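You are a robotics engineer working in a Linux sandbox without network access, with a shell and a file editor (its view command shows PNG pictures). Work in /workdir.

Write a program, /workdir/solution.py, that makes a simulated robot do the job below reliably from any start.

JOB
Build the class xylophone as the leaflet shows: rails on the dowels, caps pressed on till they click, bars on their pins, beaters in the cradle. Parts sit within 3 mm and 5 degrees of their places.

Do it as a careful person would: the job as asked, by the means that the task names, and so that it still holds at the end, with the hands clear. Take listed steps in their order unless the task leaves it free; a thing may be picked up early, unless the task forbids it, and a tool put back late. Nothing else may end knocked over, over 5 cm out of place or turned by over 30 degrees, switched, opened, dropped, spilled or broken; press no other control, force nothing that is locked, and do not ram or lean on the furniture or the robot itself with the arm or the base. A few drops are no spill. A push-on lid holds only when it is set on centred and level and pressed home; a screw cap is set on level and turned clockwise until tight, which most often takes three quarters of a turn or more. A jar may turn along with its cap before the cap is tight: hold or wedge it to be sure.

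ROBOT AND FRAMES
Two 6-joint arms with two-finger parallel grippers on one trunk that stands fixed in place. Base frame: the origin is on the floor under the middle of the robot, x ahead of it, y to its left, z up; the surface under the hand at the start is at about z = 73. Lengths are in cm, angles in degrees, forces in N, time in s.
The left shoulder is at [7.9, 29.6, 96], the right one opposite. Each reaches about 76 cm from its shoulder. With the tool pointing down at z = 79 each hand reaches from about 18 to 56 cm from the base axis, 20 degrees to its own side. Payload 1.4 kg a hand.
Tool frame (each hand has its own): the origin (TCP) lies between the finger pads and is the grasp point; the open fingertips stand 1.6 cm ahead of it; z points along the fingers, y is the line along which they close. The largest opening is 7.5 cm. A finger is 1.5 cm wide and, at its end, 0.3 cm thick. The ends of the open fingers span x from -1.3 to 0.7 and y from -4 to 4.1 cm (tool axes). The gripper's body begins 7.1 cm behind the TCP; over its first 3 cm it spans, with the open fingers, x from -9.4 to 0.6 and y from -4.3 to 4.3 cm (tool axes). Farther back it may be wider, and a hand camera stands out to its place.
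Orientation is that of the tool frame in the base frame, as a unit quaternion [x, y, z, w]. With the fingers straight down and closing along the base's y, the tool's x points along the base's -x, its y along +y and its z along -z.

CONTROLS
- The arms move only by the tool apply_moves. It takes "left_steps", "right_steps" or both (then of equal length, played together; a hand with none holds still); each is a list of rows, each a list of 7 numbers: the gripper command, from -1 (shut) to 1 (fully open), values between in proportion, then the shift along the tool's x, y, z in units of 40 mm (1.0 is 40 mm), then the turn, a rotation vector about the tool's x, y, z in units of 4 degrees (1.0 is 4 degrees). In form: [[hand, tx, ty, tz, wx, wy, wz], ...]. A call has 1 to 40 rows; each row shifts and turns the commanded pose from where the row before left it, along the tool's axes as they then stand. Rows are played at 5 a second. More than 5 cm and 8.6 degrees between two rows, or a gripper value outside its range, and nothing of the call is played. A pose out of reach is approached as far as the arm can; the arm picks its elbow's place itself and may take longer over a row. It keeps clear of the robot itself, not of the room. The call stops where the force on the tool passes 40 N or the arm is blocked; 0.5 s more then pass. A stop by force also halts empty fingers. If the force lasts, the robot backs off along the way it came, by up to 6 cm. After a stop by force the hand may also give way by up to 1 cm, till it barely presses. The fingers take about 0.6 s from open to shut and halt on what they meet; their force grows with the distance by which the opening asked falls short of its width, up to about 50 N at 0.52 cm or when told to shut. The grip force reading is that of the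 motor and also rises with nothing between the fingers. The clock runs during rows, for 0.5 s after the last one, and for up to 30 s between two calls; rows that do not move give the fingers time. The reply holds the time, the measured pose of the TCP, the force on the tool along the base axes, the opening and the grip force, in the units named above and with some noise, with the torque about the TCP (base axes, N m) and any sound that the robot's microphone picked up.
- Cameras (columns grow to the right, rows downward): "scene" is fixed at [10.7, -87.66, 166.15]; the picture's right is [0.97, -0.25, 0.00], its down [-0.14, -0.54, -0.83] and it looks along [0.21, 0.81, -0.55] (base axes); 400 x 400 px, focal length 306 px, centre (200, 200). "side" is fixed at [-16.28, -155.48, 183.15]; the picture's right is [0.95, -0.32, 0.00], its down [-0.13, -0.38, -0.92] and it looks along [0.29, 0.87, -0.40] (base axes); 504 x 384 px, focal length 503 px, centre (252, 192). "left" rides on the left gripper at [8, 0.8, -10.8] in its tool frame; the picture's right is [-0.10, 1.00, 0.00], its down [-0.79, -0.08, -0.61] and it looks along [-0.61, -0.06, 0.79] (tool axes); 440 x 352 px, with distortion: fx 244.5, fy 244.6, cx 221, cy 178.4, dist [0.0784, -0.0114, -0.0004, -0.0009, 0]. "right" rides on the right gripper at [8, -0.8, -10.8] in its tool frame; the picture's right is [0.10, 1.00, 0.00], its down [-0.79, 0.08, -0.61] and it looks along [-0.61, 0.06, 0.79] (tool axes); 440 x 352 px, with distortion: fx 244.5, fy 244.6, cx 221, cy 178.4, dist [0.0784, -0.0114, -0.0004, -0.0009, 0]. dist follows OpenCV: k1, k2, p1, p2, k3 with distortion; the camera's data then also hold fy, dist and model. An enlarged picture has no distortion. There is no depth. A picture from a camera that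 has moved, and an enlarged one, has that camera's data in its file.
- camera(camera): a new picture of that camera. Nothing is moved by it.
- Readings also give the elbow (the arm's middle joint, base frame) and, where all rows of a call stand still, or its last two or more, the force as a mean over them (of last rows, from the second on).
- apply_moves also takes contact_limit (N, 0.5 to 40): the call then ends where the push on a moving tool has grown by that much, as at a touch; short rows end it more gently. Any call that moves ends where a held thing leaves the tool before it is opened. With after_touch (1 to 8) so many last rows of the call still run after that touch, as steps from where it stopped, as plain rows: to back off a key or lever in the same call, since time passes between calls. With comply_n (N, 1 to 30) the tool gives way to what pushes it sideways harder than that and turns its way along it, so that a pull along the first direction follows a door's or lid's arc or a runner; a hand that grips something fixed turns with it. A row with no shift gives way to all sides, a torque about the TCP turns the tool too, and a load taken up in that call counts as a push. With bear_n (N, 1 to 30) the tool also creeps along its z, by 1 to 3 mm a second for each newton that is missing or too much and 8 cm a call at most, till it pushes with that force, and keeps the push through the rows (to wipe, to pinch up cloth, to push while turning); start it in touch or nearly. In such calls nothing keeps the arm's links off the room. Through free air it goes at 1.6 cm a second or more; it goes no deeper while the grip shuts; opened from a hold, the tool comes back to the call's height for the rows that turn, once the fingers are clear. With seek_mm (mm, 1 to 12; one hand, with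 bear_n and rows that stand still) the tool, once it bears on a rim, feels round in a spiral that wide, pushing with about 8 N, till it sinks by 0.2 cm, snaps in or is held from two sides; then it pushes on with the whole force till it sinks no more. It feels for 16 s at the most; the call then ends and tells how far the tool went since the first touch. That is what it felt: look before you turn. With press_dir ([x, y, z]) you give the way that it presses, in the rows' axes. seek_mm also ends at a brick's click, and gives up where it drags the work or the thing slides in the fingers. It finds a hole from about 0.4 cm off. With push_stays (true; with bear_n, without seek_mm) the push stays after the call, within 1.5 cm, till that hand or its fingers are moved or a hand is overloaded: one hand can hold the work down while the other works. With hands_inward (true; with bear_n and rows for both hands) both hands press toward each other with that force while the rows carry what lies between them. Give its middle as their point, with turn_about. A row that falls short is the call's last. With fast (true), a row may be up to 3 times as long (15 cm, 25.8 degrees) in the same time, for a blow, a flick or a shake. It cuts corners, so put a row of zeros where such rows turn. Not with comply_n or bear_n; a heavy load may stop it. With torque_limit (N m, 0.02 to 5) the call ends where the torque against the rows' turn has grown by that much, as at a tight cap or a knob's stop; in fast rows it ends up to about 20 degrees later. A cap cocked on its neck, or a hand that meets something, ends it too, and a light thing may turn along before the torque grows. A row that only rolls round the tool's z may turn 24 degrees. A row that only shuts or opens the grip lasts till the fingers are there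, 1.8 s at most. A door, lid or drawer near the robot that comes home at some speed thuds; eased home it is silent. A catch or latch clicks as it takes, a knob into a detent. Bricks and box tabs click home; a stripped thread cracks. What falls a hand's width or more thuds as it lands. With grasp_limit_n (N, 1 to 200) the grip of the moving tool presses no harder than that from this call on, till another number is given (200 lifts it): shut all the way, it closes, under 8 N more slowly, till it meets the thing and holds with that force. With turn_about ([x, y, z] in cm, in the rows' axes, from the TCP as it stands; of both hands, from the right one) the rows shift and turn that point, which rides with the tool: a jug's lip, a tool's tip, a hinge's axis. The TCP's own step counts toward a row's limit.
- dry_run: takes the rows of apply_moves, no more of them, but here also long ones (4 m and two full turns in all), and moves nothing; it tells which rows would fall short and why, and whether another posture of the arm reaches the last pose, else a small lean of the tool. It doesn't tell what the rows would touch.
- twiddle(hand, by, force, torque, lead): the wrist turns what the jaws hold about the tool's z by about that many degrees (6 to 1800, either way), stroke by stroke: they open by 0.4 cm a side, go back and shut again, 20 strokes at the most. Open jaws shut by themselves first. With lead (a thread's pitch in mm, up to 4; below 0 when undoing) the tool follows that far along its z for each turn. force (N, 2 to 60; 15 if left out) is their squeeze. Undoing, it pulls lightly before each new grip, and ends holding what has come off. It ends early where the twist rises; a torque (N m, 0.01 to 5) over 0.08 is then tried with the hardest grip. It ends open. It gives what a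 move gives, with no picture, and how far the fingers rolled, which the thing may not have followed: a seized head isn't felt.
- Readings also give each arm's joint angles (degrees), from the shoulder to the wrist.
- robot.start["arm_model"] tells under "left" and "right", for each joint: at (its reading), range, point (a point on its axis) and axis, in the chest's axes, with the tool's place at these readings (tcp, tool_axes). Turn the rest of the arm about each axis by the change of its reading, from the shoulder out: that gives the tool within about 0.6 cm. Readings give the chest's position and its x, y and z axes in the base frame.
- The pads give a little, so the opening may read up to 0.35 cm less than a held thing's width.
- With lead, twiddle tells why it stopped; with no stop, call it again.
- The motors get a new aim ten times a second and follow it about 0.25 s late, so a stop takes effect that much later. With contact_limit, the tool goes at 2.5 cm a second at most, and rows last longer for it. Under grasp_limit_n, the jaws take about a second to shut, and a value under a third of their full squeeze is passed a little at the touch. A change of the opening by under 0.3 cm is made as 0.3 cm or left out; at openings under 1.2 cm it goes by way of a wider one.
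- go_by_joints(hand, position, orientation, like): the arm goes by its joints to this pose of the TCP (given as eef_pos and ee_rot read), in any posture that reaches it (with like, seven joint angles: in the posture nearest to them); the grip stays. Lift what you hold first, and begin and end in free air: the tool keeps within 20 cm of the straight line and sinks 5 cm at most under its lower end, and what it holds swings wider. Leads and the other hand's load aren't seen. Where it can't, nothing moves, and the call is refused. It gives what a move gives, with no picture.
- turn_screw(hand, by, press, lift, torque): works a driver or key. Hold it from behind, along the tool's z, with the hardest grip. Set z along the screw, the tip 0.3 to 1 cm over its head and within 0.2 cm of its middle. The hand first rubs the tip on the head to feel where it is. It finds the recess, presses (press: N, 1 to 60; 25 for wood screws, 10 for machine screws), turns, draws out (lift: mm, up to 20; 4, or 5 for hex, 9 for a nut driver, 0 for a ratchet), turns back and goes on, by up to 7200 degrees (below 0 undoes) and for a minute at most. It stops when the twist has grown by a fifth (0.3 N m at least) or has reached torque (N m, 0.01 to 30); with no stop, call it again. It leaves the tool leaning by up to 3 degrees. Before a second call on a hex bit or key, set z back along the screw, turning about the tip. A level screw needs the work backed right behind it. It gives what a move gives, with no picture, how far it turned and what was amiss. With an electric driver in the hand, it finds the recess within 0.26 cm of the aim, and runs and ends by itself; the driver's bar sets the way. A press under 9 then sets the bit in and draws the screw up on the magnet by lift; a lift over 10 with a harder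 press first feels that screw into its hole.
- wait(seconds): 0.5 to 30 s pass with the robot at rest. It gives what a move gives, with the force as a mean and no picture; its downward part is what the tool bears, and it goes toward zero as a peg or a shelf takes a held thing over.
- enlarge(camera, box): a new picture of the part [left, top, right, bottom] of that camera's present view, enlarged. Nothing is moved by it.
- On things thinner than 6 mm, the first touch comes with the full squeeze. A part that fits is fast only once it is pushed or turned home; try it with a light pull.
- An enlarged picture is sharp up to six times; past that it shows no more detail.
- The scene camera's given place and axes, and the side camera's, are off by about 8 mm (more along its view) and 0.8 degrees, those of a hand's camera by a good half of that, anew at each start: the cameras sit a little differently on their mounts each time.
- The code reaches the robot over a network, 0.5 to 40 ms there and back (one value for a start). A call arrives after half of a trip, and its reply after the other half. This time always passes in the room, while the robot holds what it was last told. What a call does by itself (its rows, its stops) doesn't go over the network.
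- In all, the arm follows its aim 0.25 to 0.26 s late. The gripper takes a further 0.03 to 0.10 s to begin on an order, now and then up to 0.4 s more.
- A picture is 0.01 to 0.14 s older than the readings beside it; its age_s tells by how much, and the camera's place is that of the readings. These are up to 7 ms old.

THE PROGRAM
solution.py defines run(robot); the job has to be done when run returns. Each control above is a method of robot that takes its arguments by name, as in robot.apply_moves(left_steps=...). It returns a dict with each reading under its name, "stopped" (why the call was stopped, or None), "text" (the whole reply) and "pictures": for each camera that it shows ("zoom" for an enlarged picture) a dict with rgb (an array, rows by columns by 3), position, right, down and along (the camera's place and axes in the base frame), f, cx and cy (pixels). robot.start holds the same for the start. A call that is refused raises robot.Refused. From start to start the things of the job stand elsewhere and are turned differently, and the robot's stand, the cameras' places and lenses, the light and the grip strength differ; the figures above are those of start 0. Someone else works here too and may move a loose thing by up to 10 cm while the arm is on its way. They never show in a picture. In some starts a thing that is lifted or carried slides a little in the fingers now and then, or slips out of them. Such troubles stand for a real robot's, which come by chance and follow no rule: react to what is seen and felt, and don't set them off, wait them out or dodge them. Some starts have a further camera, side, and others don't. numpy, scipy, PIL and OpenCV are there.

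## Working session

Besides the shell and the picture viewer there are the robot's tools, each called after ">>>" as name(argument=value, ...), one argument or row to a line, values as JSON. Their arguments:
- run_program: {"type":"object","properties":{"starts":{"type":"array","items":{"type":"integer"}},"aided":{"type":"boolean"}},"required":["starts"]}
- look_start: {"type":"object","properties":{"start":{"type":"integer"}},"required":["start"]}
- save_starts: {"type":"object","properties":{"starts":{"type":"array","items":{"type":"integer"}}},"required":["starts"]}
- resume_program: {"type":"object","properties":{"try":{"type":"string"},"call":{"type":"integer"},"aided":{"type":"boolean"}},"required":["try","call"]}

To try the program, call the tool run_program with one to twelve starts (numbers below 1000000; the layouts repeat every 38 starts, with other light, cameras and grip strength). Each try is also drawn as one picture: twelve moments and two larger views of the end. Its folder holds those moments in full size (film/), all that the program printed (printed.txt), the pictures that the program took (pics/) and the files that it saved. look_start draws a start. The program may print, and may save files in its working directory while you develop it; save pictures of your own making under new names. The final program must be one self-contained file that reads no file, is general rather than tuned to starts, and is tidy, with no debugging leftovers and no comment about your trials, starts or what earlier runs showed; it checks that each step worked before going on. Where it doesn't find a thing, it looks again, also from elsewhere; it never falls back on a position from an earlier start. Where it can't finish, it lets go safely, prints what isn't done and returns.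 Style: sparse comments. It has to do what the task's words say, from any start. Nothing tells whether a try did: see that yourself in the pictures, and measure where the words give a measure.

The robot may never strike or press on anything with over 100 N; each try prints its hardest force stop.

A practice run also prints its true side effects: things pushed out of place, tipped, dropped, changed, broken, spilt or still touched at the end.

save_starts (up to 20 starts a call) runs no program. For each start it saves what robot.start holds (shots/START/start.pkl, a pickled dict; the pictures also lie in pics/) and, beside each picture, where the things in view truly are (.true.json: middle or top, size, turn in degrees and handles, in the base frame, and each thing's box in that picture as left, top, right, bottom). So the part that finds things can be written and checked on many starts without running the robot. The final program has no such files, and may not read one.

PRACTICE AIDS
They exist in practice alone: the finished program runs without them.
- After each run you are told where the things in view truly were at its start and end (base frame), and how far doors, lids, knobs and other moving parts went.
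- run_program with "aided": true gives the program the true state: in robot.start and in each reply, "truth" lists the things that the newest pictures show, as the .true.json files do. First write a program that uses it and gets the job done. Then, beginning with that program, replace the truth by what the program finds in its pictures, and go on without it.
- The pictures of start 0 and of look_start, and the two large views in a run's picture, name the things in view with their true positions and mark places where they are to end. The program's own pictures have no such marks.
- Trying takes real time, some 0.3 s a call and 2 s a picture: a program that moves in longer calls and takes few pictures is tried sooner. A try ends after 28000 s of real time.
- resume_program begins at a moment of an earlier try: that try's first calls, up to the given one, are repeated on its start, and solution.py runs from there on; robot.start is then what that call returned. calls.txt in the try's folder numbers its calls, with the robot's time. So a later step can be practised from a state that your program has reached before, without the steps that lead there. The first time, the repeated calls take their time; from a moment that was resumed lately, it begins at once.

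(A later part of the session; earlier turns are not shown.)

```bash
cd /workdir; wc -l src/*.py dev/*.py; cat src/a_kin.py src/b_model.py
```

```text
   153 src/a_kin.py
   133 src/b_model.py
   229 src/c_vision.py
   251 src/d_arm.py
   212 src/e_kit.py
   133 src/f_plan.py
   193 src/g_eyes.py
   249 src/h_job.py
    37 dev/base0.py
    46 dev/base1.py
     5 dev/build.py
   104 dev/dbg.py
    17 dev/e.py
     4 dev/ed.py
    49 dev/fake.py
    27 dev/geom.py
    38 dev/kin.py
     7 dev/load.py
    88 dev/mock.py
    15 dev/mont.py
    15 dev/plot.py
    13 dev/rep.py
    10 dev/sv.py
    18 dev/t1.py
     2 dev/t10.py
    29 dev/t11.py
     9 dev/t12.py
    62 dev/t13.py
    13 dev/t14.py
    38 dev/t15.py
    26 dev/t16.py
    16 dev/t17.py
    37 dev/t18.py
    14 dev/t19.py
     6 dev/t2.py
    20 dev/t20.py
    12 dev/t21.py
    19 dev/t22.py
    22 dev/t23.py
    18 dev/t24.py
    16 dev/t25.py
    13 dev/t26.py
    11 dev/t27.py
    14 dev/t28.py
    11 dev/t29.py
    27 dev/t3.py
    13 dev/t30.py
     7 dev/t31.py
    12 dev/t32.py
    21 dev/t33.py
    16 dev/t34.py
     5 dev/t4.py
    22 dev/t5.py
    35 dev/t6.py
    56 dev/t7.py
    19 dev/t8.py
    18 dev/t9.py
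    19 dev/truth.py
    21 dev/util.py
    27 dev/views.py
    13 dev/x1.py
    24 dev/x2.py
    21 dev/x3.py
    16 dev/x4.py
    22 dev/x5.py
    16 dev/x6.py
  2884 total
"""Builds the class xylophone: rails, caps, bars, beaters. Lengths in cm, angles in radians."""
import contextlib
import functools
import itertools
from collections import namedtuple

import cv2
import numpy as np
from scipy import ndimage
from scipy.linalg import block_diag
from scipy.spatial import ConvexHull, cKDTree
from scipy.spatial.transform import Rotation

DEG = np.pi / 180
X, Y, Z = np.eye(3)


# ---------------------------------------------------------------- poses

def rot(v):
    return cv2.Rodrigues(np.asarray(v, float))[0]


def rotvec(R):
    return Rotation.from_matrix(R[:3, :3]).as_rotvec()


def pose(p=(0, 0, 0), R=None):
    T = np.eye(4)
    T[:3, 3] = p
    if R is not None:
        T[:3, :3] = R
    return T


def inv(T):
    return np.linalg.inv(T)


def apply(T, P):
    return np.asarray(P, float) @ T[:3, :3].T + T[:3, 3]


def flat(x, y, z, yaw=0.0):
    return pose((x, y, z), rot(Z * yaw))


def shifted(T, d):
    return pose(T[:3, 3] + d, T[:3, :3])


def nudged(T, d):
    """T shifted by d[:3] and turned about its own origin by d[3:], both in the outer axes."""
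    return pose(T[:3, 3] + d[:3], rot(d[3:]) @ T[:3, :3])


def diff(A, B):
    """The d with nudged(B, d) == A."""
    return np.r_[A[:3, 3] - B[:3, 3], rotvec(A[:3, :3] @ B[:3, :3].T)]


def straight(A, B, pace=1.5):
    """Poses from A to B, without A."""
    d = diff(B, A)
    n = int(np.ceil(max(np.linalg.norm(d[:3]) / pace, np.linalg.norm(d[3:]) / (5 * DEG)) - 1e-6))
    return [nudged(A, d * (i + 1) / n) for i in range(n)]


def spread(shifts, degrees, T=np.eye(4)):
    """A covariance of shifts along and turns about the axes of T."""
    root = block_diag(T[:3, :3], T[:3, :3]) * np.r_[np.ones(3) * shifts, np.ones(3) * degrees * DEG]
    return root @ root.T


def yaw_of(T):
    return np.arctan2(T[1, 0], T[0, 0])


def wrap(a, period=2 * np.pi):
    return (a + period / 2) % period - period / 2


def unit(v):
    return v / np.maximum(np.linalg.norm(v, axis=-1, keepdims=True), 1e-12)


def tool(p, yaw=0.0, pitch=0.0):
    """Fingers down, leaning ahead by pitch, the whole turned by yaw; they close level."""
    return pose(p, rot(Z * yaw) @ rot(-Y * pitch) @ np.diag([-1.0, 1, -1]))


# ---------------------------------------------------------------- arm kinematics

UPPER, FORE, BEND, WRIST = 26.4, np.hypot(24.5, 6), np.arctan2(6, 24.5), 7.4
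TCP = np.array([4.4, 0, 16.63])
Q_LOW = np.array([-148, -88, -64, -88, -88, -118]) * DEG
Q_HIGH = np.array([148, 118, 69, 88, 88, 118]) * DEG
AXES = np.array([Z, Y, Y, Y, -Z, X])
LINKS = np.array([(2, 0, 0), (0, 0, UPPER), (24.5, 0, 6), (WRIST, 0, 0), (0, 0, 0), (TCP[2], 0, -TCP[0])])


def fk(side, q, axes=False):
    """Tool pose of the arm on this side (+1 left), or a stack of them; with axes also each joint's point and axis."""
    p, R, points, dirs = np.array([6.0, 30.0 * side, 96.0]), np.eye(3), [], []
    for angle, axis, link in zip(np.moveaxis(q, -1, 0)[..., None, None], AXES, LINKS):
        points.append(p)
        dirs.append(R @ axis)
        along = np.outer(axis, axis)
        R = R @ (along + np.cos(angle) * (np.eye(3) - along) + np.sin(angle) * np.cross(np.eye(3), axis))
        p = p + R @ link
    T = np.zeros(q.shape[:-1] + (4, 4))
    T[..., :3, :3], T[..., :3, 3], T[..., 3, 3] = R @ np.array([Z, Y, -X]), p, 1
    return (T, np.array(points), np.array(dirs)) if axes else T


def jacobian(side, q):
    T, points, dirs = fk(side, q, True)
    return np.vstack([np.cross(dirs, T[:3, 3] - points).T, dirs.T])


def ik(side, T):
    """Joint angles for a tool pose, or a stack of them; beyond the arm's length the elbow comes out straight."""
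    R = T[..., :3, :3]
    x, y, z = np.moveaxis(T[..., :3, 3] - R @ TCP - (6, 30 * side, 96), -1, 0)
    swing = np.arctan2(y, x)
    R, c, s = np.moveaxis(R, (-2, -1), (0, 1)), np.cos(swing), np.sin(swing)
    out, across, up = c * R[0] + s * R[1], c * R[1] - s * R[0], R[2]
    dip, turn = np.arctan2(-up[2], out[2]), -np.arcsin(np.clip(across[2], -1, 1))
    c, s = np.cos(dip), np.sin(dip)
    roll = np.arctan2(s * out[1] + c * up[1], np.sin(turn) * (c * out[1] - s * up[1]) + np.cos(turn) * across[1])
    r, h = np.hypot(x, y) - 2 - WRIST * c, z + WRIST * s
    bend = np.arccos(np.clip((r * r + h * h - UPPER ** 2 - FORE ** 2) / (2 * UPPER * FORE), -1, 1))
    shoulder = np.arctan2(r, h) - np.arctan2(FORE * np.sin(bend), UPPER + FORE * np.cos(bend))
    elbow = bend - np.pi / 2 + BEND
    return np.stack([swing, shoulder, elbow, dip - shoulder - elbow, turn, roll], -1)


def gravity(q):
    """Roughly what the arm's weight does at joints 2 to 5."""
    upper, fore, dip = np.moveaxis(np.cumsum(q[..., 1:4], -1), -1, 0)
    wrist = (1.1 + 0.7 * np.cos(q[..., 4])) * np.cos(dip)
    elbow = wrist + 4.9 * np.cos(fore) + 1.2 * np.sin(fore)
    return np.stack([elbow + 8.4 * np.sin(upper), elbow, wrist, -0.7 * np.sin(dip) * np.sin(q[..., 4])], -1)


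def slack(side, q):
    """How far (radians) the arm stays from its joints' ends and from the plate it stands on; below 0 out of reach."""
    points = np.array([(8, 0.8 * side, -10.8), (0.6, 2.2, 0.8), (0.6, -2.2, 0.8), (1, 6, -8.6), (1, -6, -8.6),
                       (-9, 4.7, -8), (-9, -4.7, -8)])
    front, top = np.array([(19.2, 87.2)] + [(17.9, 87)] * 2 + [(15.5, 91)] * 2 + [(18.7, 90.4)] * 2).T
    x, y, z = np.moveaxis(fk(side, q)[..., :3, :] @ np.c_[points, np.ones(7)].T, -2, 0)
    room = np.minimum(np.maximum(x - front, z - top).min(-1), np.hypot(x[..., 0] - 6, y[..., 0] - 30 * side) - 10.7)
    return np.minimum(np.minimum(q - Q_LOW, Q_HIGH - q).min(-1), room / 7)


# ---------------------------------------------------------------- the kit's shapes
# Each part's origin is the middle of its underside. The box's x runs from its cradle to its far wall.

BARS = ("red", "orange", "yellow", "green", "teal", "blue", "purple", "pink")
COLOURS = dict(
    wood=(228, 203, 152), box=(94, 56, 17), table=(152, 157, 152), felt=(161, 25, 29), brass=(175, 135, 80),
    black=(33, 28, 19), red=(200, 42, 27), orange=(248, 140, 40), yellow=(220, 180, 17), green=(52, 168, 84),
    teal=(22, 148, 144), blue=(42, 108, 205), purple=(102, 58, 156), pink=(250, 135, 178), hand=(38, 30, 17),
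    paper=(200, 200, 195))
# The range of hue, and the least saturation and brightness.
HUES = dict(red=(-12, 14, 0.55, 0.3), orange=(18, 35, 0.45, 0.7), yellow=(42, 58, 0.55, 0.5),
            green=(105, 155, 0.3, 0.25), teal=(162, 198, 0.35, 0.25), blue=(203, 240, 0.3, 0.25),
            purple=(250, 295, 0.3, 0.25), pink=(315, 350, 0.15, 0.5))


class Solid:
    """A convex solid: its planes, and points along its edges with the two faces that meet there."""

    def __init__(self, corners, colour, shade=1.0):
        corners = np.asarray(corners, float)
        hull = ConvexHull(corners)
        _, first, face = np.unique(hull.equations.round(4) + 0.0, axis=0, return_index=True, return_inverse=True)
        self.planes, face = hull.equations[first], face.ravel()
        self.corners, self.colour, self.rgb = corners, colour, shade * np.array(COLOURS[colour], float)
        self.low, self.high = corners.min(0), corners.max(0)
        self.middle = (self.low + self.high) / 2
        self.radius = np.linalg.norm(corners - self.middle, axis=1).max()
        rows = []
        for i, k in itertools.product(range(len(face)), range(3)):
            j = hull.neighbors[i, k]
            if j > i and face[j] != face[i]:
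                a, b = corners[np.delete(hull.simplices[i], k)]
                length = np.linalg.norm(b - a)
                n = int(np.ceil(length / 0.12))
                along = a + (np.arange(n)[:, None] + 0.5) / n * (b - a)
                rest = np.r_[(b - a) / n, self.planes[face[i], :3], self.planes[face[j], :3]]
                rows.append(np.c_[along, np.tile(rest, (n, 1))])
        self.edges = np.vstack(rows).reshape(-1, 4, 3)


def block(xs, ys, zs, colour):
    return Solid(list(itertools.product(xs, ys, zs)), colour)


def turned(x, y, profile, colour, shade=1.0, sides=16):
    """A solid of revolution about an upright axis; profile lists (radius, z)."""
    a = np.arange(sides) * 2 * np.pi / sides
    return Solid(np.vstack([np.c_[x + r * np.cos(a), y + r * np.sin(a), z + 0 * a] for r, z in profile]), colour, shade)


def hole(x, y, z, radius, colour):
    return turned(x, y, [(radius, z - 0.01), (radius, z + 0.004)], colour, 0.35)


def lengthwise(profile, colour):
    return Solid(turned(0, 0, profile, colour).corners[:, [2, 0, 1]], colour)


WALL_TOP, DOWEL_TOP, RAIL_TOP, FELT_TOP, PIN_TOP, BAR_TOP, CAP_TOP = 4.0, 6.2, 1.15, 1.42, 3.07, 1.1, 1.6
BOARD_THICKNESS, BAR_PITCH, PIN_PITCH, RAIL_HOLE, MIDDLE = 1.2, 3.2, 3.21, 15.72, 4.24
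DOWELS = [(MIDDLE + row * (4.015 + end * 0.972), end * 15.695) for row in (1, -1) for end in (1, -1)]
NOTCHES, CRADLE_AXIS, REST_Y, REST_AXIS = (-5.98, -9.18), 2.65, 40.2, 1.9
PLATE = block((-15, 17.2), (-48, 48), (83, 86.5), "hand")


def box_shape():
    solids = [block((-10.8, 10.8), (-16.75, 16.75), (0, 0.75), "box")]
    solids += [block(xs, (-14.7, 14.7), (0.75, WALL_TOP), "box") for xs in ((-2.35, -1.85), (10.3, 10.8))]
    solids += [turned(x, y, [(0.4, WALL_TOP), (0.4, 6.0), (0.27, DOWEL_TOP)], "wood") for x, y in DOWELS]
    for end in (1, -1):
        solids.append(block((-2.35, 10.8), (14.7 * end, 16.75 * end), (0.75, WALL_TOP), "box"))
        ys = (7.1 * end, 7.9 * end)
        solids.append(block((-10.68, -4.48), ys, (0.75, 2.1), "box"))
        for a, b, c, d in ((-10.68, -10.68, -10.08, -9.88), (-8.48, -8.28, -6.88, -6.68), (-5.28, -5.08, -4.48, -4.48)):
            profile = ((a, 2.1), (a, 2.7), (b, 3.1), (c, 3.1), (d, 2.7), (d, 2.1))
            solids.append(Solid([(x, y, z) for x, z in profile for y in ys], "box"))
    return solids


def board_shape():
    solids = [block((-20.8, 12.2), (-42.5, 42.5), (-BOARD_THICKNESS, 0), "wood")]
    for i, j in itertools.product((1, -1), repeat=2):
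        solids += [block((7.1 * i, 7.9 * i), (y * j, (y + 0.6) * j), (0, 2.4), "wood") for y in (38.9, 40.9)]
        solids.append(block((7.1 * i, 7.9 * i), (39.5 * j, 40.9 * j), (0, 1.35), "wood"))
    return solids


def rail_shape():
    solids = [block((-16.75, 16.75), (-0.9, 0.9), (0, RAIL_TOP), "wood"),
              block((-12.98, 12.98), (-0.57, 0.57), (RAIL_TOP, FELT_TOP), "felt")]
    solids += [hole(end * RAIL_HOLE, 0, RAIL_TOP, 0.47, "wood") for end in (1, -1)]
    pin = [(0.19, FELT_TOP), (0.19, 2.75), (0.1, PIN_TOP)]
    return solids + [turned((i - 3.5) * PIN_PITCH, 0, pin, "brass", sides=12) for i in range(8)]


def bar_length(i):
    return 17 - 5 * i / 7


def bar_shape(i):
    half = bar_length(i) / 2
    return [block((-half, half), (-1.24, 1.24), (0, BAR_TOP), BARS[i])] + [
        hole(end * 0.553 * half, 0, z, 0.3, BARS[i]) for end in (1, -1) for z in (BAR_TOP, 0.006)]


def cap_shape():
    return [turned(0, 0, [(0.78, 0), (0.78, 1.28), (0.52, CAP_TOP)], "black", sides=24)]


def beater_shape():
    ball = [(1.2 * np.sin(a), 9.9 - 1.2 * np.cos(a)) for a in np.linspace(0.3, np.pi - 0.15, 10)]
    return [lengthwise([(0.55, -9.4), (0.55, 9.0)], "wood"), lengthwise(ball, "red")]


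def fingertips(gap):
    """The two finger ends, in the tool's axes."""
    corners = np.array([(0.58, 0, 1.6), (0.58, 0.27, 1.6), (-0.62, 0, 1.6), (-0.62, 0.1, 1.6),
                        (0.56, 0, -1.1), (0.56, 0.77, -1.1), (-2.65, 0, -1.1), (-2.65, 0.1, -1.1)])
    return [Solid((corners + (0, gap / 2, 0)) * (1, side, 1), "black") for side in (1, -1)]


@functools.lru_cache
def hand_shade(gap, tips=True):
    """What the hand hides from its camera, with a margin."""
    solids = [block((-9.4, 1.0), (-7, 7), (-12, -5.4), "hand")]
    for side in (1, -1):
        sections = [(-1.0, 0.65, -2.7, 0.87), (-7.0, 0.85, -7.0, 3.5)]
        for a, b in ([(1.7, 0.68, -0.72, 0.37), sections[0]], sections)[not tips:]:
            solids.append(Solid([(x, side * (gap / 2 + y), z) for z, near, far, thick in (a, b)
                                 for x in (near, far) for y in (-0.08, thick)], "hand"))
    return solids
```

```bash
cd /workdir; cat src/c_vision.py src/d_arm.py
```

```text
# ---------------------------------------------------------------- matching shapes to pictures

def tone(rgb):
    """Brightness and two colour ratios as logarithms: their steps across an edge don't depend on the light."""
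    r, g, b = np.moveaxis(np.log(np.asarray(rgb, np.float32) + 14), -1, 0)
    return np.stack([0.25 * (r + g) + 0.12 * b, r - g, 0.7 * (g - b)], -1)


class Picture:
    def __init__(self, data):
        self.rgb, self.f = data["rgb"], data["f"]
        self.centre = np.array([data["cx"], data["cy"]]) - 0.5
        self.size = np.array(self.rgb.shape[1::-1])
        self.read = pose(data["position"], np.array([data["right"], data["down"], data["along"]]).T)
        self.tones = tone(self.rgb)

    def project(self, P):
        """Pixels of points given in the camera's axes."""
        return self.f * P[..., :2] / np.maximum(P[..., 2:], 1e-3) + self.centre

    def rays(self, uv):
        xy = (uv - self.centre) / self.f
        return unit(np.concatenate([xy, np.ones_like(xy[..., :1])], -1))

    def inside(self, uv, margin=0):
        return ((uv >= margin) & (uv <= self.size - 1 - margin)).all(-1)


def sample(image, uv):
    uv = uv.astype(np.float32)
    return cv2.remap(image, uv[..., 0], uv[..., 1], cv2.INTER_LINEAR, borderMode=cv2.BORDER_REPLICATE)


def cast(scene, rays):
    """Where rays from the origin first meet the scene, a list of (solids, pose): distances and the solids' numbers."""
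    depth, which, k = np.full(len(rays), np.inf), np.full(len(rays), -1), 0
    for solids, T in scene:
        origin, d = inv(T)[:3, 3], rays @ T[:3, :3]
        for s in solids:
            c = s.middle - origin
            near = np.flatnonzero((d @ c) ** 2 > c @ c - s.radius ** 2)
            if len(near):
                slope, height = d[near] @ s.planes[:, :3].T, s.planes[:, :3] @ origin + s.planes[:, 3]
                t = -height / np.where(np.abs(slope) < 1e-9, 1e-9, slope)
                enter = np.where(slope < -1e-9, t, -np.inf).max(1)
                hit = (enter > 0) & (enter < np.where(slope < -1e-9, np.inf, t).min(1)) & (enter < depth[near])
                depth[near[hit]], which[near[hit]] = enter[hit], k
            k += 1
    return depth, which


def outline(pic, group, others, spacing):
    """Visible edge points of the group (poses in the camera's axes), with normals and the tone step expected there.

    The step is zero on faint edges, which only the shading shows.
    """
    rows = []
    for solids, T in group:
        E = np.vstack([s.edges for s in solids]) @ T[:3, :3].T
        rows.append(E + np.outer([1, 0, 0, 0], T[:3, 3]))
    E = np.vstack(rows)
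    facing = np.einsum("nij,nj->ni", E[:, 2:], unit(E[:, 0]))
    sharp = (E[:, 2] * E[:, 3]).sum(1) < 0.5
    crease = sharp & (facing < -0.15).all(1)
    uv = pic.project(E[:, 0])
    keep = (facing < 0).any(1) & (sharp | (facing >= 0).any(1))
    keep &= (E[:, 0, 2] > 2) & pic.inside(uv, 4)
    E, uv, crease = E[keep], uv[keep], crease[keep]
    along = pic.project(E[:, 0] + E[:, 1]) - uv
    length = np.linalg.norm(along, axis=1)
    keep = np.diff(np.floor(np.cumsum(np.minimum(length, spacing)) / spacing), prepend=0) > 0
    P, uv, crease, normal = E[keep, 0], uv[keep], crease[keep], unit(along[keep]) @ [[0, 1], [-1, 0]]
    scene = group + others
    solids = [s for body, _ in scene for s in body]
    depth, which = (a.reshape(2, -1) for a in cast(scene, pic.rays(np.vstack([uv + 0.4 * normal, uv - 0.4 * normal]))))
    depth = np.minimum(depth, 1e3)
    tones = tone([s.rgb for s in solids] + [COLOURS["table"]])
    hand = np.array([s.colour == "hand" for s in solids] + [False])
    step = tones[which[0]] - tones[which[1]]
    clear = np.linalg.norm(step, axis=1) > 0.3
    keep = (np.abs(depth.min(0) - np.linalg.norm(P, axis=1)) < 0.1 + 3 * P[:, 2] / pic.f) & ~hand[which].any(0)
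    keep &= (which < sum(len(body) for body, _ in group)).any(0)
    keep &= clear | (np.abs(depth[0] - depth[1]) > 0.6) | (crease & (which[0] == which[1]))
    return P[keep], normal[keep], (step * clear[:, None])[keep]


def edge_steps(image, uv, normal, reach, stride):
    """The image's change across each edge point, at offsets along its normal."""
    offsets = np.arange(-reach - 1, reach + 2) * stride
    image = cv2.GaussianBlur(image.astype(np.float32), (0, 0), 0.8 * stride)
    line = uv[:, None] + normal[:, None] * offsets[:, None]
    side = normal[:, None] @ [[0, 1], [-1, 0]] * 1.2 * stride
    profile = (sample(image, line - side) + sample(image, line) + sample(image, line + side)) / 3
    return profile[:, 2:] - profile[:, :-2]


def edge_scores(pic, uv, normal, step, reach, stride):
    """How well the picture shows the expected step, at offsets along each normal."""
    seen = edge_steps(pic.tones, uv, normal, reach, stride)
    size, expected = np.linalg.norm(seen, axis=-1), np.linalg.norm(step, axis=1)[:, None]
    good = np.einsum("nkc,nc->nk", seen, unit(step))
    odd = np.sqrt(np.maximum(size ** 2 - good ** 2, 0))
    return np.where(expected > 0, np.maximum(good - 0.4 * odd, 0) / (0.2 + 0.35 * expected), 0.35 * np.tanh(size / 0.13))


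def edge_places(pic, uv, normal, reach, stride):
    """For each offset, where the steepest change of colour next to it lies, to a fraction of a step."""
    size = np.linalg.norm(edge_steps(pic.rgb, uv, normal, reach + 2, stride), axis=-1)
    a, b, c = size[:, :-2], size[:, 1:-1], size[:, 2:]
    exact = np.arange(-reach - 1, reach + 2) + np.clip(0.5 * (a - c) / np.minimum(a - 2 * b + c, -1e-6), -0.6, 0.6)
    best = np.argmax([b[:, :-2], b[:, 1:-1], b[:, 2:]], 0) + np.arange(2 * reach + 1)
    return np.take_along_axis(exact, best, 1)


def lever(pic, P, normal, R, pivot):
    """Pixels along the normals per shift and turn about the pivot; R and pivot as the camera sees them."""
    g = np.c_[normal, -(normal * P[:, :2]).sum(1) / P[:, 2]] * (pic.f / P[:, 2:])
    return np.c_[g @ R, np.cross(P - pivot, g) @ R]


def nearest_edges(scores, places, expected, width):
    """Offset and score of the best peak near the expected offset, all in steps."""
    inner, places = scores[:, 1:-1], places[:, 1:-1]
    peaks = np.minimum(inner, 0.8) * (inner >= scores[:, :-2]) * (inner > scores[:, 2:])
    best = np.arange(len(peaks)), (peaks / (1 + ((places - expected[:, None]) / width) ** 2)).argmax(1)
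    return places[best], peaks[best]


class Match:
    """Moves a group of bodies rigidly about a pivot till its edges lie on those in the pictures.

    shift is the result, as for nudged; info is what the pictures alone tell about it;
    share is the part of the expected edge that was seen, and count the number of points on it.
    """

    def __init__(self, pics, camera, group, others, pivot, cov, carried=()):
        self.pics, self.view, self.group, self.others = pics, inv(camera), group, others
        self.pivot, self.carried = pose(pivot), carried
        self.shift, self.info, self.share, self.count = np.zeros(6), np.zeros((6, 6)), 0.0, 0
        self.cov = cov
        if self.search():
            for reach, stride in ((8, 2), (7, 1), (5, 1)):
                self.refine(reach, stride)

    def moved(self, T):
        return nudged(self.pivot, self.shift) @ inv(self.pivot) @ T

    def edges(self, spacing):
        group = [(s, self.view @ self.moved(T)) for s, T in self.group]
        others = [(s, self.view @ T) for s, T in self.others]
        others += [(s, self.view @ self.moved(T)) for s, T in self.carried]
        pivot = apply(self.view, self.pivot[:3, 3] + self.shift[:3])
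        for pic in self.pics:
            P, normal, step = outline(pic, group, others, spacing)
            if len(P):
                yield pic, P, normal, step, lever(pic, P, normal, self.view[:3, :3], pivot)

    def search(self):
        """Draws shifts from the prior, in narrowing rounds, and keeps the one that most edges agree with."""
        tables, levers, reach = [], [], 30
        for pic, P, normal, step, J in self.edges(7):
            spread = np.sqrt(np.einsum("ni,ij,nj->n", J, self.cov, J))
            stride = np.clip(3 * np.percentile(spread, 80) / reach, 1, 6)
            tables.append(np.minimum(edge_scores(pic, pic.project(P), normal, step, reach, stride), 0.7))
            levers.append(J / stride)
        if sum(map(len, tables)) < 8:
            return False
        thin = slice(None, None, 1 + sum(map(len, tables)) // 400)
        table, J = np.vstack(tables)[thin], np.vstack(levers)[thin]
        rng, root, rows = np.random.default_rng(0), np.linalg.cholesky(self.cov), np.arange(len(table))
        A, draws = (J @ root).astype(np.float32), rng.normal(size=(3000, 6))
        for size, blur in ((0.35, 3.0), (0.18, 2.0), (0.09, 1.2), (0.04, 0.8), (0, 0.6)):
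            soft = ndimage.gaussian_filter1d(ndimage.maximum_filter1d(table, 1 + 2 * int(blur), axis=1), blur, axis=1)
            soft[:, [0, -1]] = 0.05
            at = np.clip(np.rint(draws.astype(np.float32) @ A.T).astype(int) + reach, 0, 2 * reach)
            best = draws[np.argsort(0.002 * (draws ** 2).sum(1) - soft[rows, at].mean(1))[:20]]
            draws = np.vstack([best, np.repeat(best, 50, 0) + size * rng.normal(size=(1000, 6))])
        self.shift = root @ best[0]
        return True

    def refine(self, reach, stride):
        found = list(self.edges(4))
        if not found:
            self.info, self.share, self.count = np.zeros((6, 6)), 0.0, 0
            return
        scores = np.vstack([edge_scores(pic, pic.project(P), n, step, reach, stride) for pic, P, n, step, _ in found])
        places = np.vstack([edge_places(pic, pic.project(P), n, reach, stride) for pic, P, n, *_ in found])
        J = np.vstack([f[4] for f in found]) / stride
        blur = np.concatenate([np.hypot(0.6 * stride, 0.012 * pic.f / P[:, 2]) for pic, P, *_ in found]) / stride
        prior, d = np.linalg.inv(self.cov), np.zeros(6)
        for width in (4, 3, 2, 1.5, 1.5, 1.2):
            at, score = nearest_edges(scores, places, J @ d, width * blur[:, None] + 1)
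            miss = (at - J @ d) / blur
            weight = np.clip(score / 0.4 - 0.25, 0, 1) / (1 + (miss / width) ** 2) ** 2 / blur ** 2 / 4
            self.info = J.T @ (weight[:, None] * J)
            d = np.linalg.solve(self.info + prior, J.T @ (weight * at) - prior @ self.shift)
        self.shift = np.r_[self.shift[:3] + d[:3], rotvec(rot(d[3:]) @ rot(self.shift[3:]))]
        seen = (score > 0.15) & (np.abs(miss) < 2)
        worth = np.where(np.concatenate([f[3].any(1) for f in found]), 1, 0.3)
        self.share, self.count = seen @ worth / worth.sum(), seen @ worth


def render(pic, camera, scene):
    """For each pixel, coarsely, the name of the colour that the scene shows there and that surface's height."""
    v, u = np.mgrid[1.5:pic.size[1]:4, 1.5:pic.size[0]:4]
    rays = pic.rays(np.c_[u.ravel(), v.ravel()])
    depth, which = cast([(solids, inv(camera) @ T) for solids, T in scene], rays)
    names = np.array([s.colour for solids, _ in scene for s in solids] + [""])[which]
    heights = apply(camera, rays * np.minimum(depth, 1e3)[:, None])[:, 2]
    rows, columns = np.minimum(np.indices(pic.size[::-1]) // 4, np.reshape(u.shape, (2, 1, 1)) - 1)
    return [a.reshape(u.shape)[rows, columns] for a in (names, heights)]


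def hsv(rgb):
    return np.moveaxis(cv2.cvtColor(np.asarray(rgb, np.float32) / 255, cv2.COLOR_RGB2HSV), -1, 0)


def coloured(pic, expected, colour):
    """Where the picture shows a colour, once the cast that shows on the expected wood or table is taken off."""
    ground = "wood" if (expected == "wood").mean() > 0.04 else "table"
    gain = COLOURS[ground] / np.maximum(np.median(pic.rgb[expected == ground], 0), 20) if ground in expected else 1
    hue, saturation, value = hsv(cv2.GaussianBlur(pic.rgb * gain, (0, 0), 0.6))
    if colour == "black":
        around = cv2.morphologyEx(value, cv2.MORPH_CLOSE, cv2.getStructuringElement(cv2.MORPH_ELLIPSE, (51, 51)))
        return (value < 0.6 * around) & (value < 0.42) & ((saturation < 0.5) | (value < 0.2))
    low, high, dullest, darkest = HUES[colour]
    return ((hue - low) % 360 < high - low) & (saturation > dullest) & (value > darkest)


# ---------------------------------------------------------------- an arm

class Trouble(Exception):
    """A step didn't go as planned."""


class Calibration:
    """What separates an arm's readings from its true pose, learnt from its pictures by a Kalman filter."""

    OFFSET, SAG, BASE, HAND, LOCAL, PLAY = slice(0, 6), slice(6, 10), slice(10, 16), slice(16, 22), slice(22, 28), 28
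    BACKLASH, CENTRE, ROUGHNESS = 0.18 * DEG, pose((40, 0, 78)), spread(0.05, 0.12)

    def __init__(self, side):
        self.side, self.x = side, np.zeros(29)
        self.x[self.SAG] = np.array([0.03, 0.08, 0.33, 0.2]) * DEG
        self.P = block_diag(spread(2.5 * DEG, 2.5), np.diag(np.array([0.1, 0.15, 0.3, 0.3]) * DEG) ** 2,
                            spread((3, 3, 0.8), (1, 1, 3)), spread(0.12, 0.5), self.ROUGHNESS, self.BACKLASH ** 2)

    def base(self, x):
        return nudged(self.CENTRE, x[self.BASE]) @ inv(self.CENTRE)

    def tool(self, q, x=None):
        x = self.x if x is None else x
        link = q + x[self.OFFSET]
        link[1:5] += x[self.SAG] * gravity(link)
        link[0] += x[self.PLAY]
        return nudged(self.base(x) @ fk(self.side, link) @ nudged(np.eye(4), x[self.HAND]), x[self.LOCAL])

    def joints(self, T):
        """The readings at which the tool is truly at T (or a stack of poses), the swing's play left out."""
        x, T = self.x, T.copy()
        T[..., :3, 3] -= x[self.LOCAL][:3]
        T[..., :3, :3] = rot(-x[self.LOCAL][3:]) @ T[..., :3, :3]
        link = ik(self.side, inv(self.base(x)) @ T @ inv(nudged(np.eye(4), x[self.HAND])))
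        link[..., 1:5] -= x[self.SAG] * gravity(link)
        return link - x[self.OFFSET]

    def slope(self, q):
        T = self.tool(q)
        return np.array([diff(self.tool(q, self.x + d), T) for d in 1e-4 * np.eye(29)]).T / 1e-4

    def doubt(self, q):
        H = self.slope(q)
        return H @ self.P @ H.T

    def follow(self, before, after):
        """A move takes up the swing's play, and leaves behind what was learnt about that one spot."""
        step, keep, fresh = after - before, np.ones(29), np.zeros((29, 29))
        way = np.linalg.norm(step)
        keep[self.LOCAL] = near = np.exp(-way / 0.3)
        fresh[self.LOCAL, self.LOCAL] = (1 - near ** 2) * self.ROUGHNESS
        keep[self.PLAY] = loose = np.exp(-way / 0.05 - abs(step[0]) / self.BACKLASH)
        fresh[self.PLAY, self.PLAY] = (1 - loose ** 2) * (0.5 * self.BACKLASH) ** 2
        self.x[self.LOCAL] *= near
        self.x[self.PLAY] = np.clip(self.x[self.PLAY] - step[0], -self.BACKLASH, self.BACKLASH)
        self.P = self.P * np.outer(keep, keep) + fresh

    def surprise(self, q, T, info):
        d = diff(T, self.tool(q))
        return d @ np.linalg.solve(np.eye(6) + info @ (self.doubt(q) + spread(0.08, 0.2)), info @ d)

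    def learn(self, q, T, info):
        """Takes in that the tool was seen at T; a surprise is mostly put down to this one spot."""
        info = np.linalg.solve(np.eye(6) + info @ spread(0.02, 0.05), info)
        if self.surprise(q, T, info) > 20:
            d = diff(T, self.tool(q))
            self.P[self.LOCAL, self.LOCAL] += np.outer(d, d) + spread(0.1, 0.25)
        start = self.x.copy()
        for _ in range(2):
            H = self.slope(q)
            gain = self.P @ H.T @ np.linalg.solve(np.eye(6) + info @ H @ self.P @ H.T, info)
            self.x = start + gain @ (diff(T, self.tool(q)) + H @ (self.x - start))
        self.P = self.P - gain @ H @ self.P
        self.P = (self.P + self.P.T) / 2


class Arm:
    """Moves one tool to true poses, against the sag, friction and play of its joints."""

    STIFFNESS = np.array([8000, 8000, 8000, 2000, 2000, 2000])
    JERK = np.array([0.1, 0.25, 0.2, 0.25, 0.1, 0.1]) * DEG
    LAGS = np.array([[-0.3, -0.62, -0.7, -0.35, -0.3, -0.3], [0.3, 0.7, 0.35, 0.5, 0.3, 0.3]]) * DEG
    SUBSETS = np.array(list(itertools.product((0, 1), repeat=6)))

    def __init__(self, robot, hand):
        self.robot, self.hand, self.side = robot, hand, 1 if hand == "left" else -1
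        self.cal, self.q, self.holds, self.grip = Calibration(self.side), None, None, None
        self.clicked = False
        self.note(robot.start)
        self.aim, self.opening, self.sense = self.q.copy(), self.gap, np.ones(6)
        self.lags = self.LAGS.copy()
        self.lens = robot.start["pictures"][hand]
        self.mount = self.eye = inv(fk(self.side, self.q)) @ Picture(self.lens).read
        self.anchor()

    @property
    def T(self):
        return self.cal.tool(self.q)

    def track(self, q, read):
        """Refines joint angles by the tool's pose; both are read coarsely rounded."""
        weight = 1 / np.array([0.008] * 3 + [0.04 * DEG] * 3)
        J = weight[:, None] * jacobian(self.side, q)
        q = q + np.linalg.solve(J.T @ J + np.eye(6) / (0.04 * DEG) ** 2, J.T @ (weight * diff(read, fk(self.side, q))))
        if self.q is not None:
            self.cal.follow(self.q, q)
        self.q = q

    def note(self, reply):
        own = {key.split("_", 1)[1]: value for key, value in reply.items() if key.startswith(self.hand + "_")}
        self.angles = list(own["joint angles"])
        q = (np.delete(self.angles, 2) - (0, 0, 90, 0, 90, 0)) * np.where((0, 1, 1, 1, 0, 0), 1, -self.side) * DEG
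        self.track(q, pose(own["eef_pos"], Rotation.from_quat(own["ee_rot"]).as_matrix()))
        self.gap, self.force = own["finger_gap"], np.array(own.get("mean force", own["ft_force"]))
        self.clicked |= any(sound in reply.get("heard", "") for sound in ("snap", "click"))

    def slack(self, T):
        return slack(self.side, self.cal.joints(T))

    def photo(self, point=None, zoom=1.0):
        """A picture from the hand's camera, enlarged about a point."""
        size = np.array(self.lens["rgb"].shape[1::-1], float)
        middle = half = size / 2
        if point is not None:
            half, seen = half / zoom, apply(inv(self.T @ self.eye), point)
            middle = self.lens["f"] * seen[:2] / max(seen[2], 1) + (self.lens["cx"], self.lens["cy"])
            middle = np.clip(middle, half, size - half)
        box = np.r_[middle - half, middle + half].tolist()
        pic = Picture(self.robot.enlarge(camera=self.hand, box=box)["pictures"]["zoom"])
        self.track(self.q, pic.read @ inv(self.mount))
        return pic

    def play(self, aims, rest=0):
        """Sends joint aims as rows."""
        aims = list(aims) + [aims[-1]] * rest
        hand = float(np.clip(self.opening / 3.75 - 1, -1, 1))
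        while aims:
            rows = []
            while aims and len(rows) < 40:
                D = inv(fk(self.side, self.aim)) @ fk(self.side, aims[0])
                parts = int(max(np.linalg.norm(D[:3, 3]) / 4.5, np.linalg.norm(rotvec(D)) / (8 * DEG))) + 1
                aim = aims.pop(0) if parts == 1 else self.aim + (aims[0] - self.aim) / parts
                D, self.aim = inv(fk(self.side, self.aim)) @ fk(self.side, aim), aim
                rows.append([hand, *(D[:3, 3] / 4).tolist(), *(rotvec(D) / DEG / 4).tolist()])
            reply = self.robot.apply_moves(**{self.hand + "_steps": rows})
            self.note(reply)
            short = [key for key in reply if "out of reach" in key]
            if reply["stopped"] or short:
                self.aim = self.q.copy()
                if "commanded pose is now the measured one" not in reply["text"]:
                    self.anchor()
                raise Trouble(reply["stopped"] or f"the {self.hand} hand fell short at {reply[short[0]]}")

    def anchor(self):
        """Rows only add to the robot's command, so this sets it outright to the present aim."""
        T = fk(self.side, self.aim)
        try:
            self.note(self.robot.go_by_joints(hand=self.hand, position=T[:3, 3].tolist(), like=self.angles,
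                                              orientation=Rotation.from_matrix(T[:3, :3]).as_quat().tolist()))
        except self.robot.Refused:
            pass

    def swing(self, goal):
        """Goes by the joints, high over everything."""
        self.aim = self.cal.joints(goal)
        self.anchor()
        self.settle()

    def settle(self):
        for _ in range(6):
            before = self.q
            self.note(self.robot.wait(seconds=0.5))
            if np.abs(self.q - before).max() < 0.1 * DEG:
                return

    def fingers(self, opening):
        if 0.03 < abs(opening - self.opening) < 0.35:
            self.fingers(opening + 0.7)
        self.opening = opening
        self.play([self.aim], 1)

    def lag(self, sense):
        return np.where(sense > 0, self.lags[1], self.lags[0])

    def run(self, path):
        """Follows true poses, one a row, with each joint's aim ahead by its friction."""
        aims, last = [], self.q
        for q in self.cal.joints(np.array(path)):
            self.sense = np.where(np.abs(q - last) > 0.05 * DEG, np.sign(q - last), self.sense)
            last = q
            aims.append(q + self.lag(self.sense) + np.eye(6)[0] * self.sense[0] * self.cal.BACKLASH)
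        self.play(aims, 1)

    def line(self, goal, pace=1.5):
        self.run(straight(self.T, goal, pace) or [goal])

    def ascent(self, T, height, pace=1.5):
        """Poses from T up to that height: straight up as far as the arm reaches, and on from there by the shoulder."""
        path = [T] + straight(T, shifted(T, Z * max(height - T[2, 3], 0)), pace)
        q = self.cal.joints(np.array(path))
        good = 1 + np.cumprod(slack(self.side, q[1:]) > min(slack(self.side, q[0]), 1 * DEG)).sum()
        radius = np.hypot(T[0, 3] - 6, T[1, 3] - 30 * self.side)
        for k in range(good, len(path)):
            turn = (path[k][2, 3] - path[good - 1][2, 3]) / radius
            wrist = np.clip(Q_HIGH[3] - 2 * DEG - q[good - 1, 3], 0, turn)
            path[k] = self.cal.tool(q[good - 1] + (0, -turn, 0, wrist, 0, 0))
        return path

    def rise(self, by):
        self.run(self.ascent(self.T, self.T[2, 3] + by, 0.7)[1:])

    def step(self, goal, free=True):
        """One short move. Joints that would have to start by a hair jump instead, so others stand in for them."""
        weight = 1 / np.array([0.03, 0.03, 0.15, 0.35 * DEG, 0.35 * DEG, 0.15 * DEG])
        J, d = weight[:, None] * jacobian(self.side, self.q), weight * diff(goal, self.T)
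        some = J * self.SUBSETS[:, None]
        moves = np.linalg.solve(some.transpose(0, 2, 1) @ some + np.eye(6) / (3 * DEG) ** 2, (d @ some)[..., None])[..., 0]
        smooth = moves * self.sense > 0.2 * DEG
        noise = np.where(smooth, 0.07 * DEG, self.JERK) * np.linalg.norm(J, axis=0) * self.SUBSETS
        best = np.argmin(((moves @ J.T - d) ** 2 + noise ** 2).sum(1))
        move, active, before = moves[best], self.SUBSETS[best] > 0, self.q
        self.sense = np.where(active, np.sign(move), self.sense)
        move[0] += active[0] * (self.sense[0] * self.cal.BACKLASH + self.cal.x[self.cal.PLAY])
        resting = self.lags.mean(0) + 0.3 * (self.lag(self.sense) - self.lags.mean(0))
        self.play([before + move + np.where(active, self.lag(self.sense), resting)])
        miss = before + move - self.q
        if free:
            for j in np.flatnonzero(active):
                self.lags[int(self.sense[j] > 0), j] += 0.4 * np.clip(miss[j], -0.3 * DEG, 0.3 * DEG)
            self.lags = self.lags.clip(self.LAGS - 0.4 * DEG, self.LAGS + 0.4 * DEG)

    def lower(self, goal, pace=0.4, free=True):
        """Goes down to goal in short steps; tells whether nothing was in the way."""
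        stuck = 0
        for _ in range(25):
            height = self.T[2, 3] - goal[2, 3]
            self.step(shifted(goal, Z * height * (1 - 1 / max(round(height / pace), 1))), free)
            left = self.T[2, 3] - goal[2, 3]
            stuck = stuck + 1 if height - left < 0.08 else 0
            if left < 0.15 or stuck > 1 + free:
                return left < 0.3
        return False

    def bear(self, force, spot=None):
        """Aims so far beyond where the tool is (or the spot) that the joints' springs give this force."""
        q = self.q if spot is None else self.cal.joints(spot) - np.eye(6)[0] * self.cal.x[self.cal.PLAY]
        torque = force @ jacobian(self.side, q)[:3]
        aim = q + self.lags.mean(0) + torque / self.STIFFNESS
        self.play([self.aim + (aim - self.aim) * (i + 1) / 3 for i in range(3)], 2)
```

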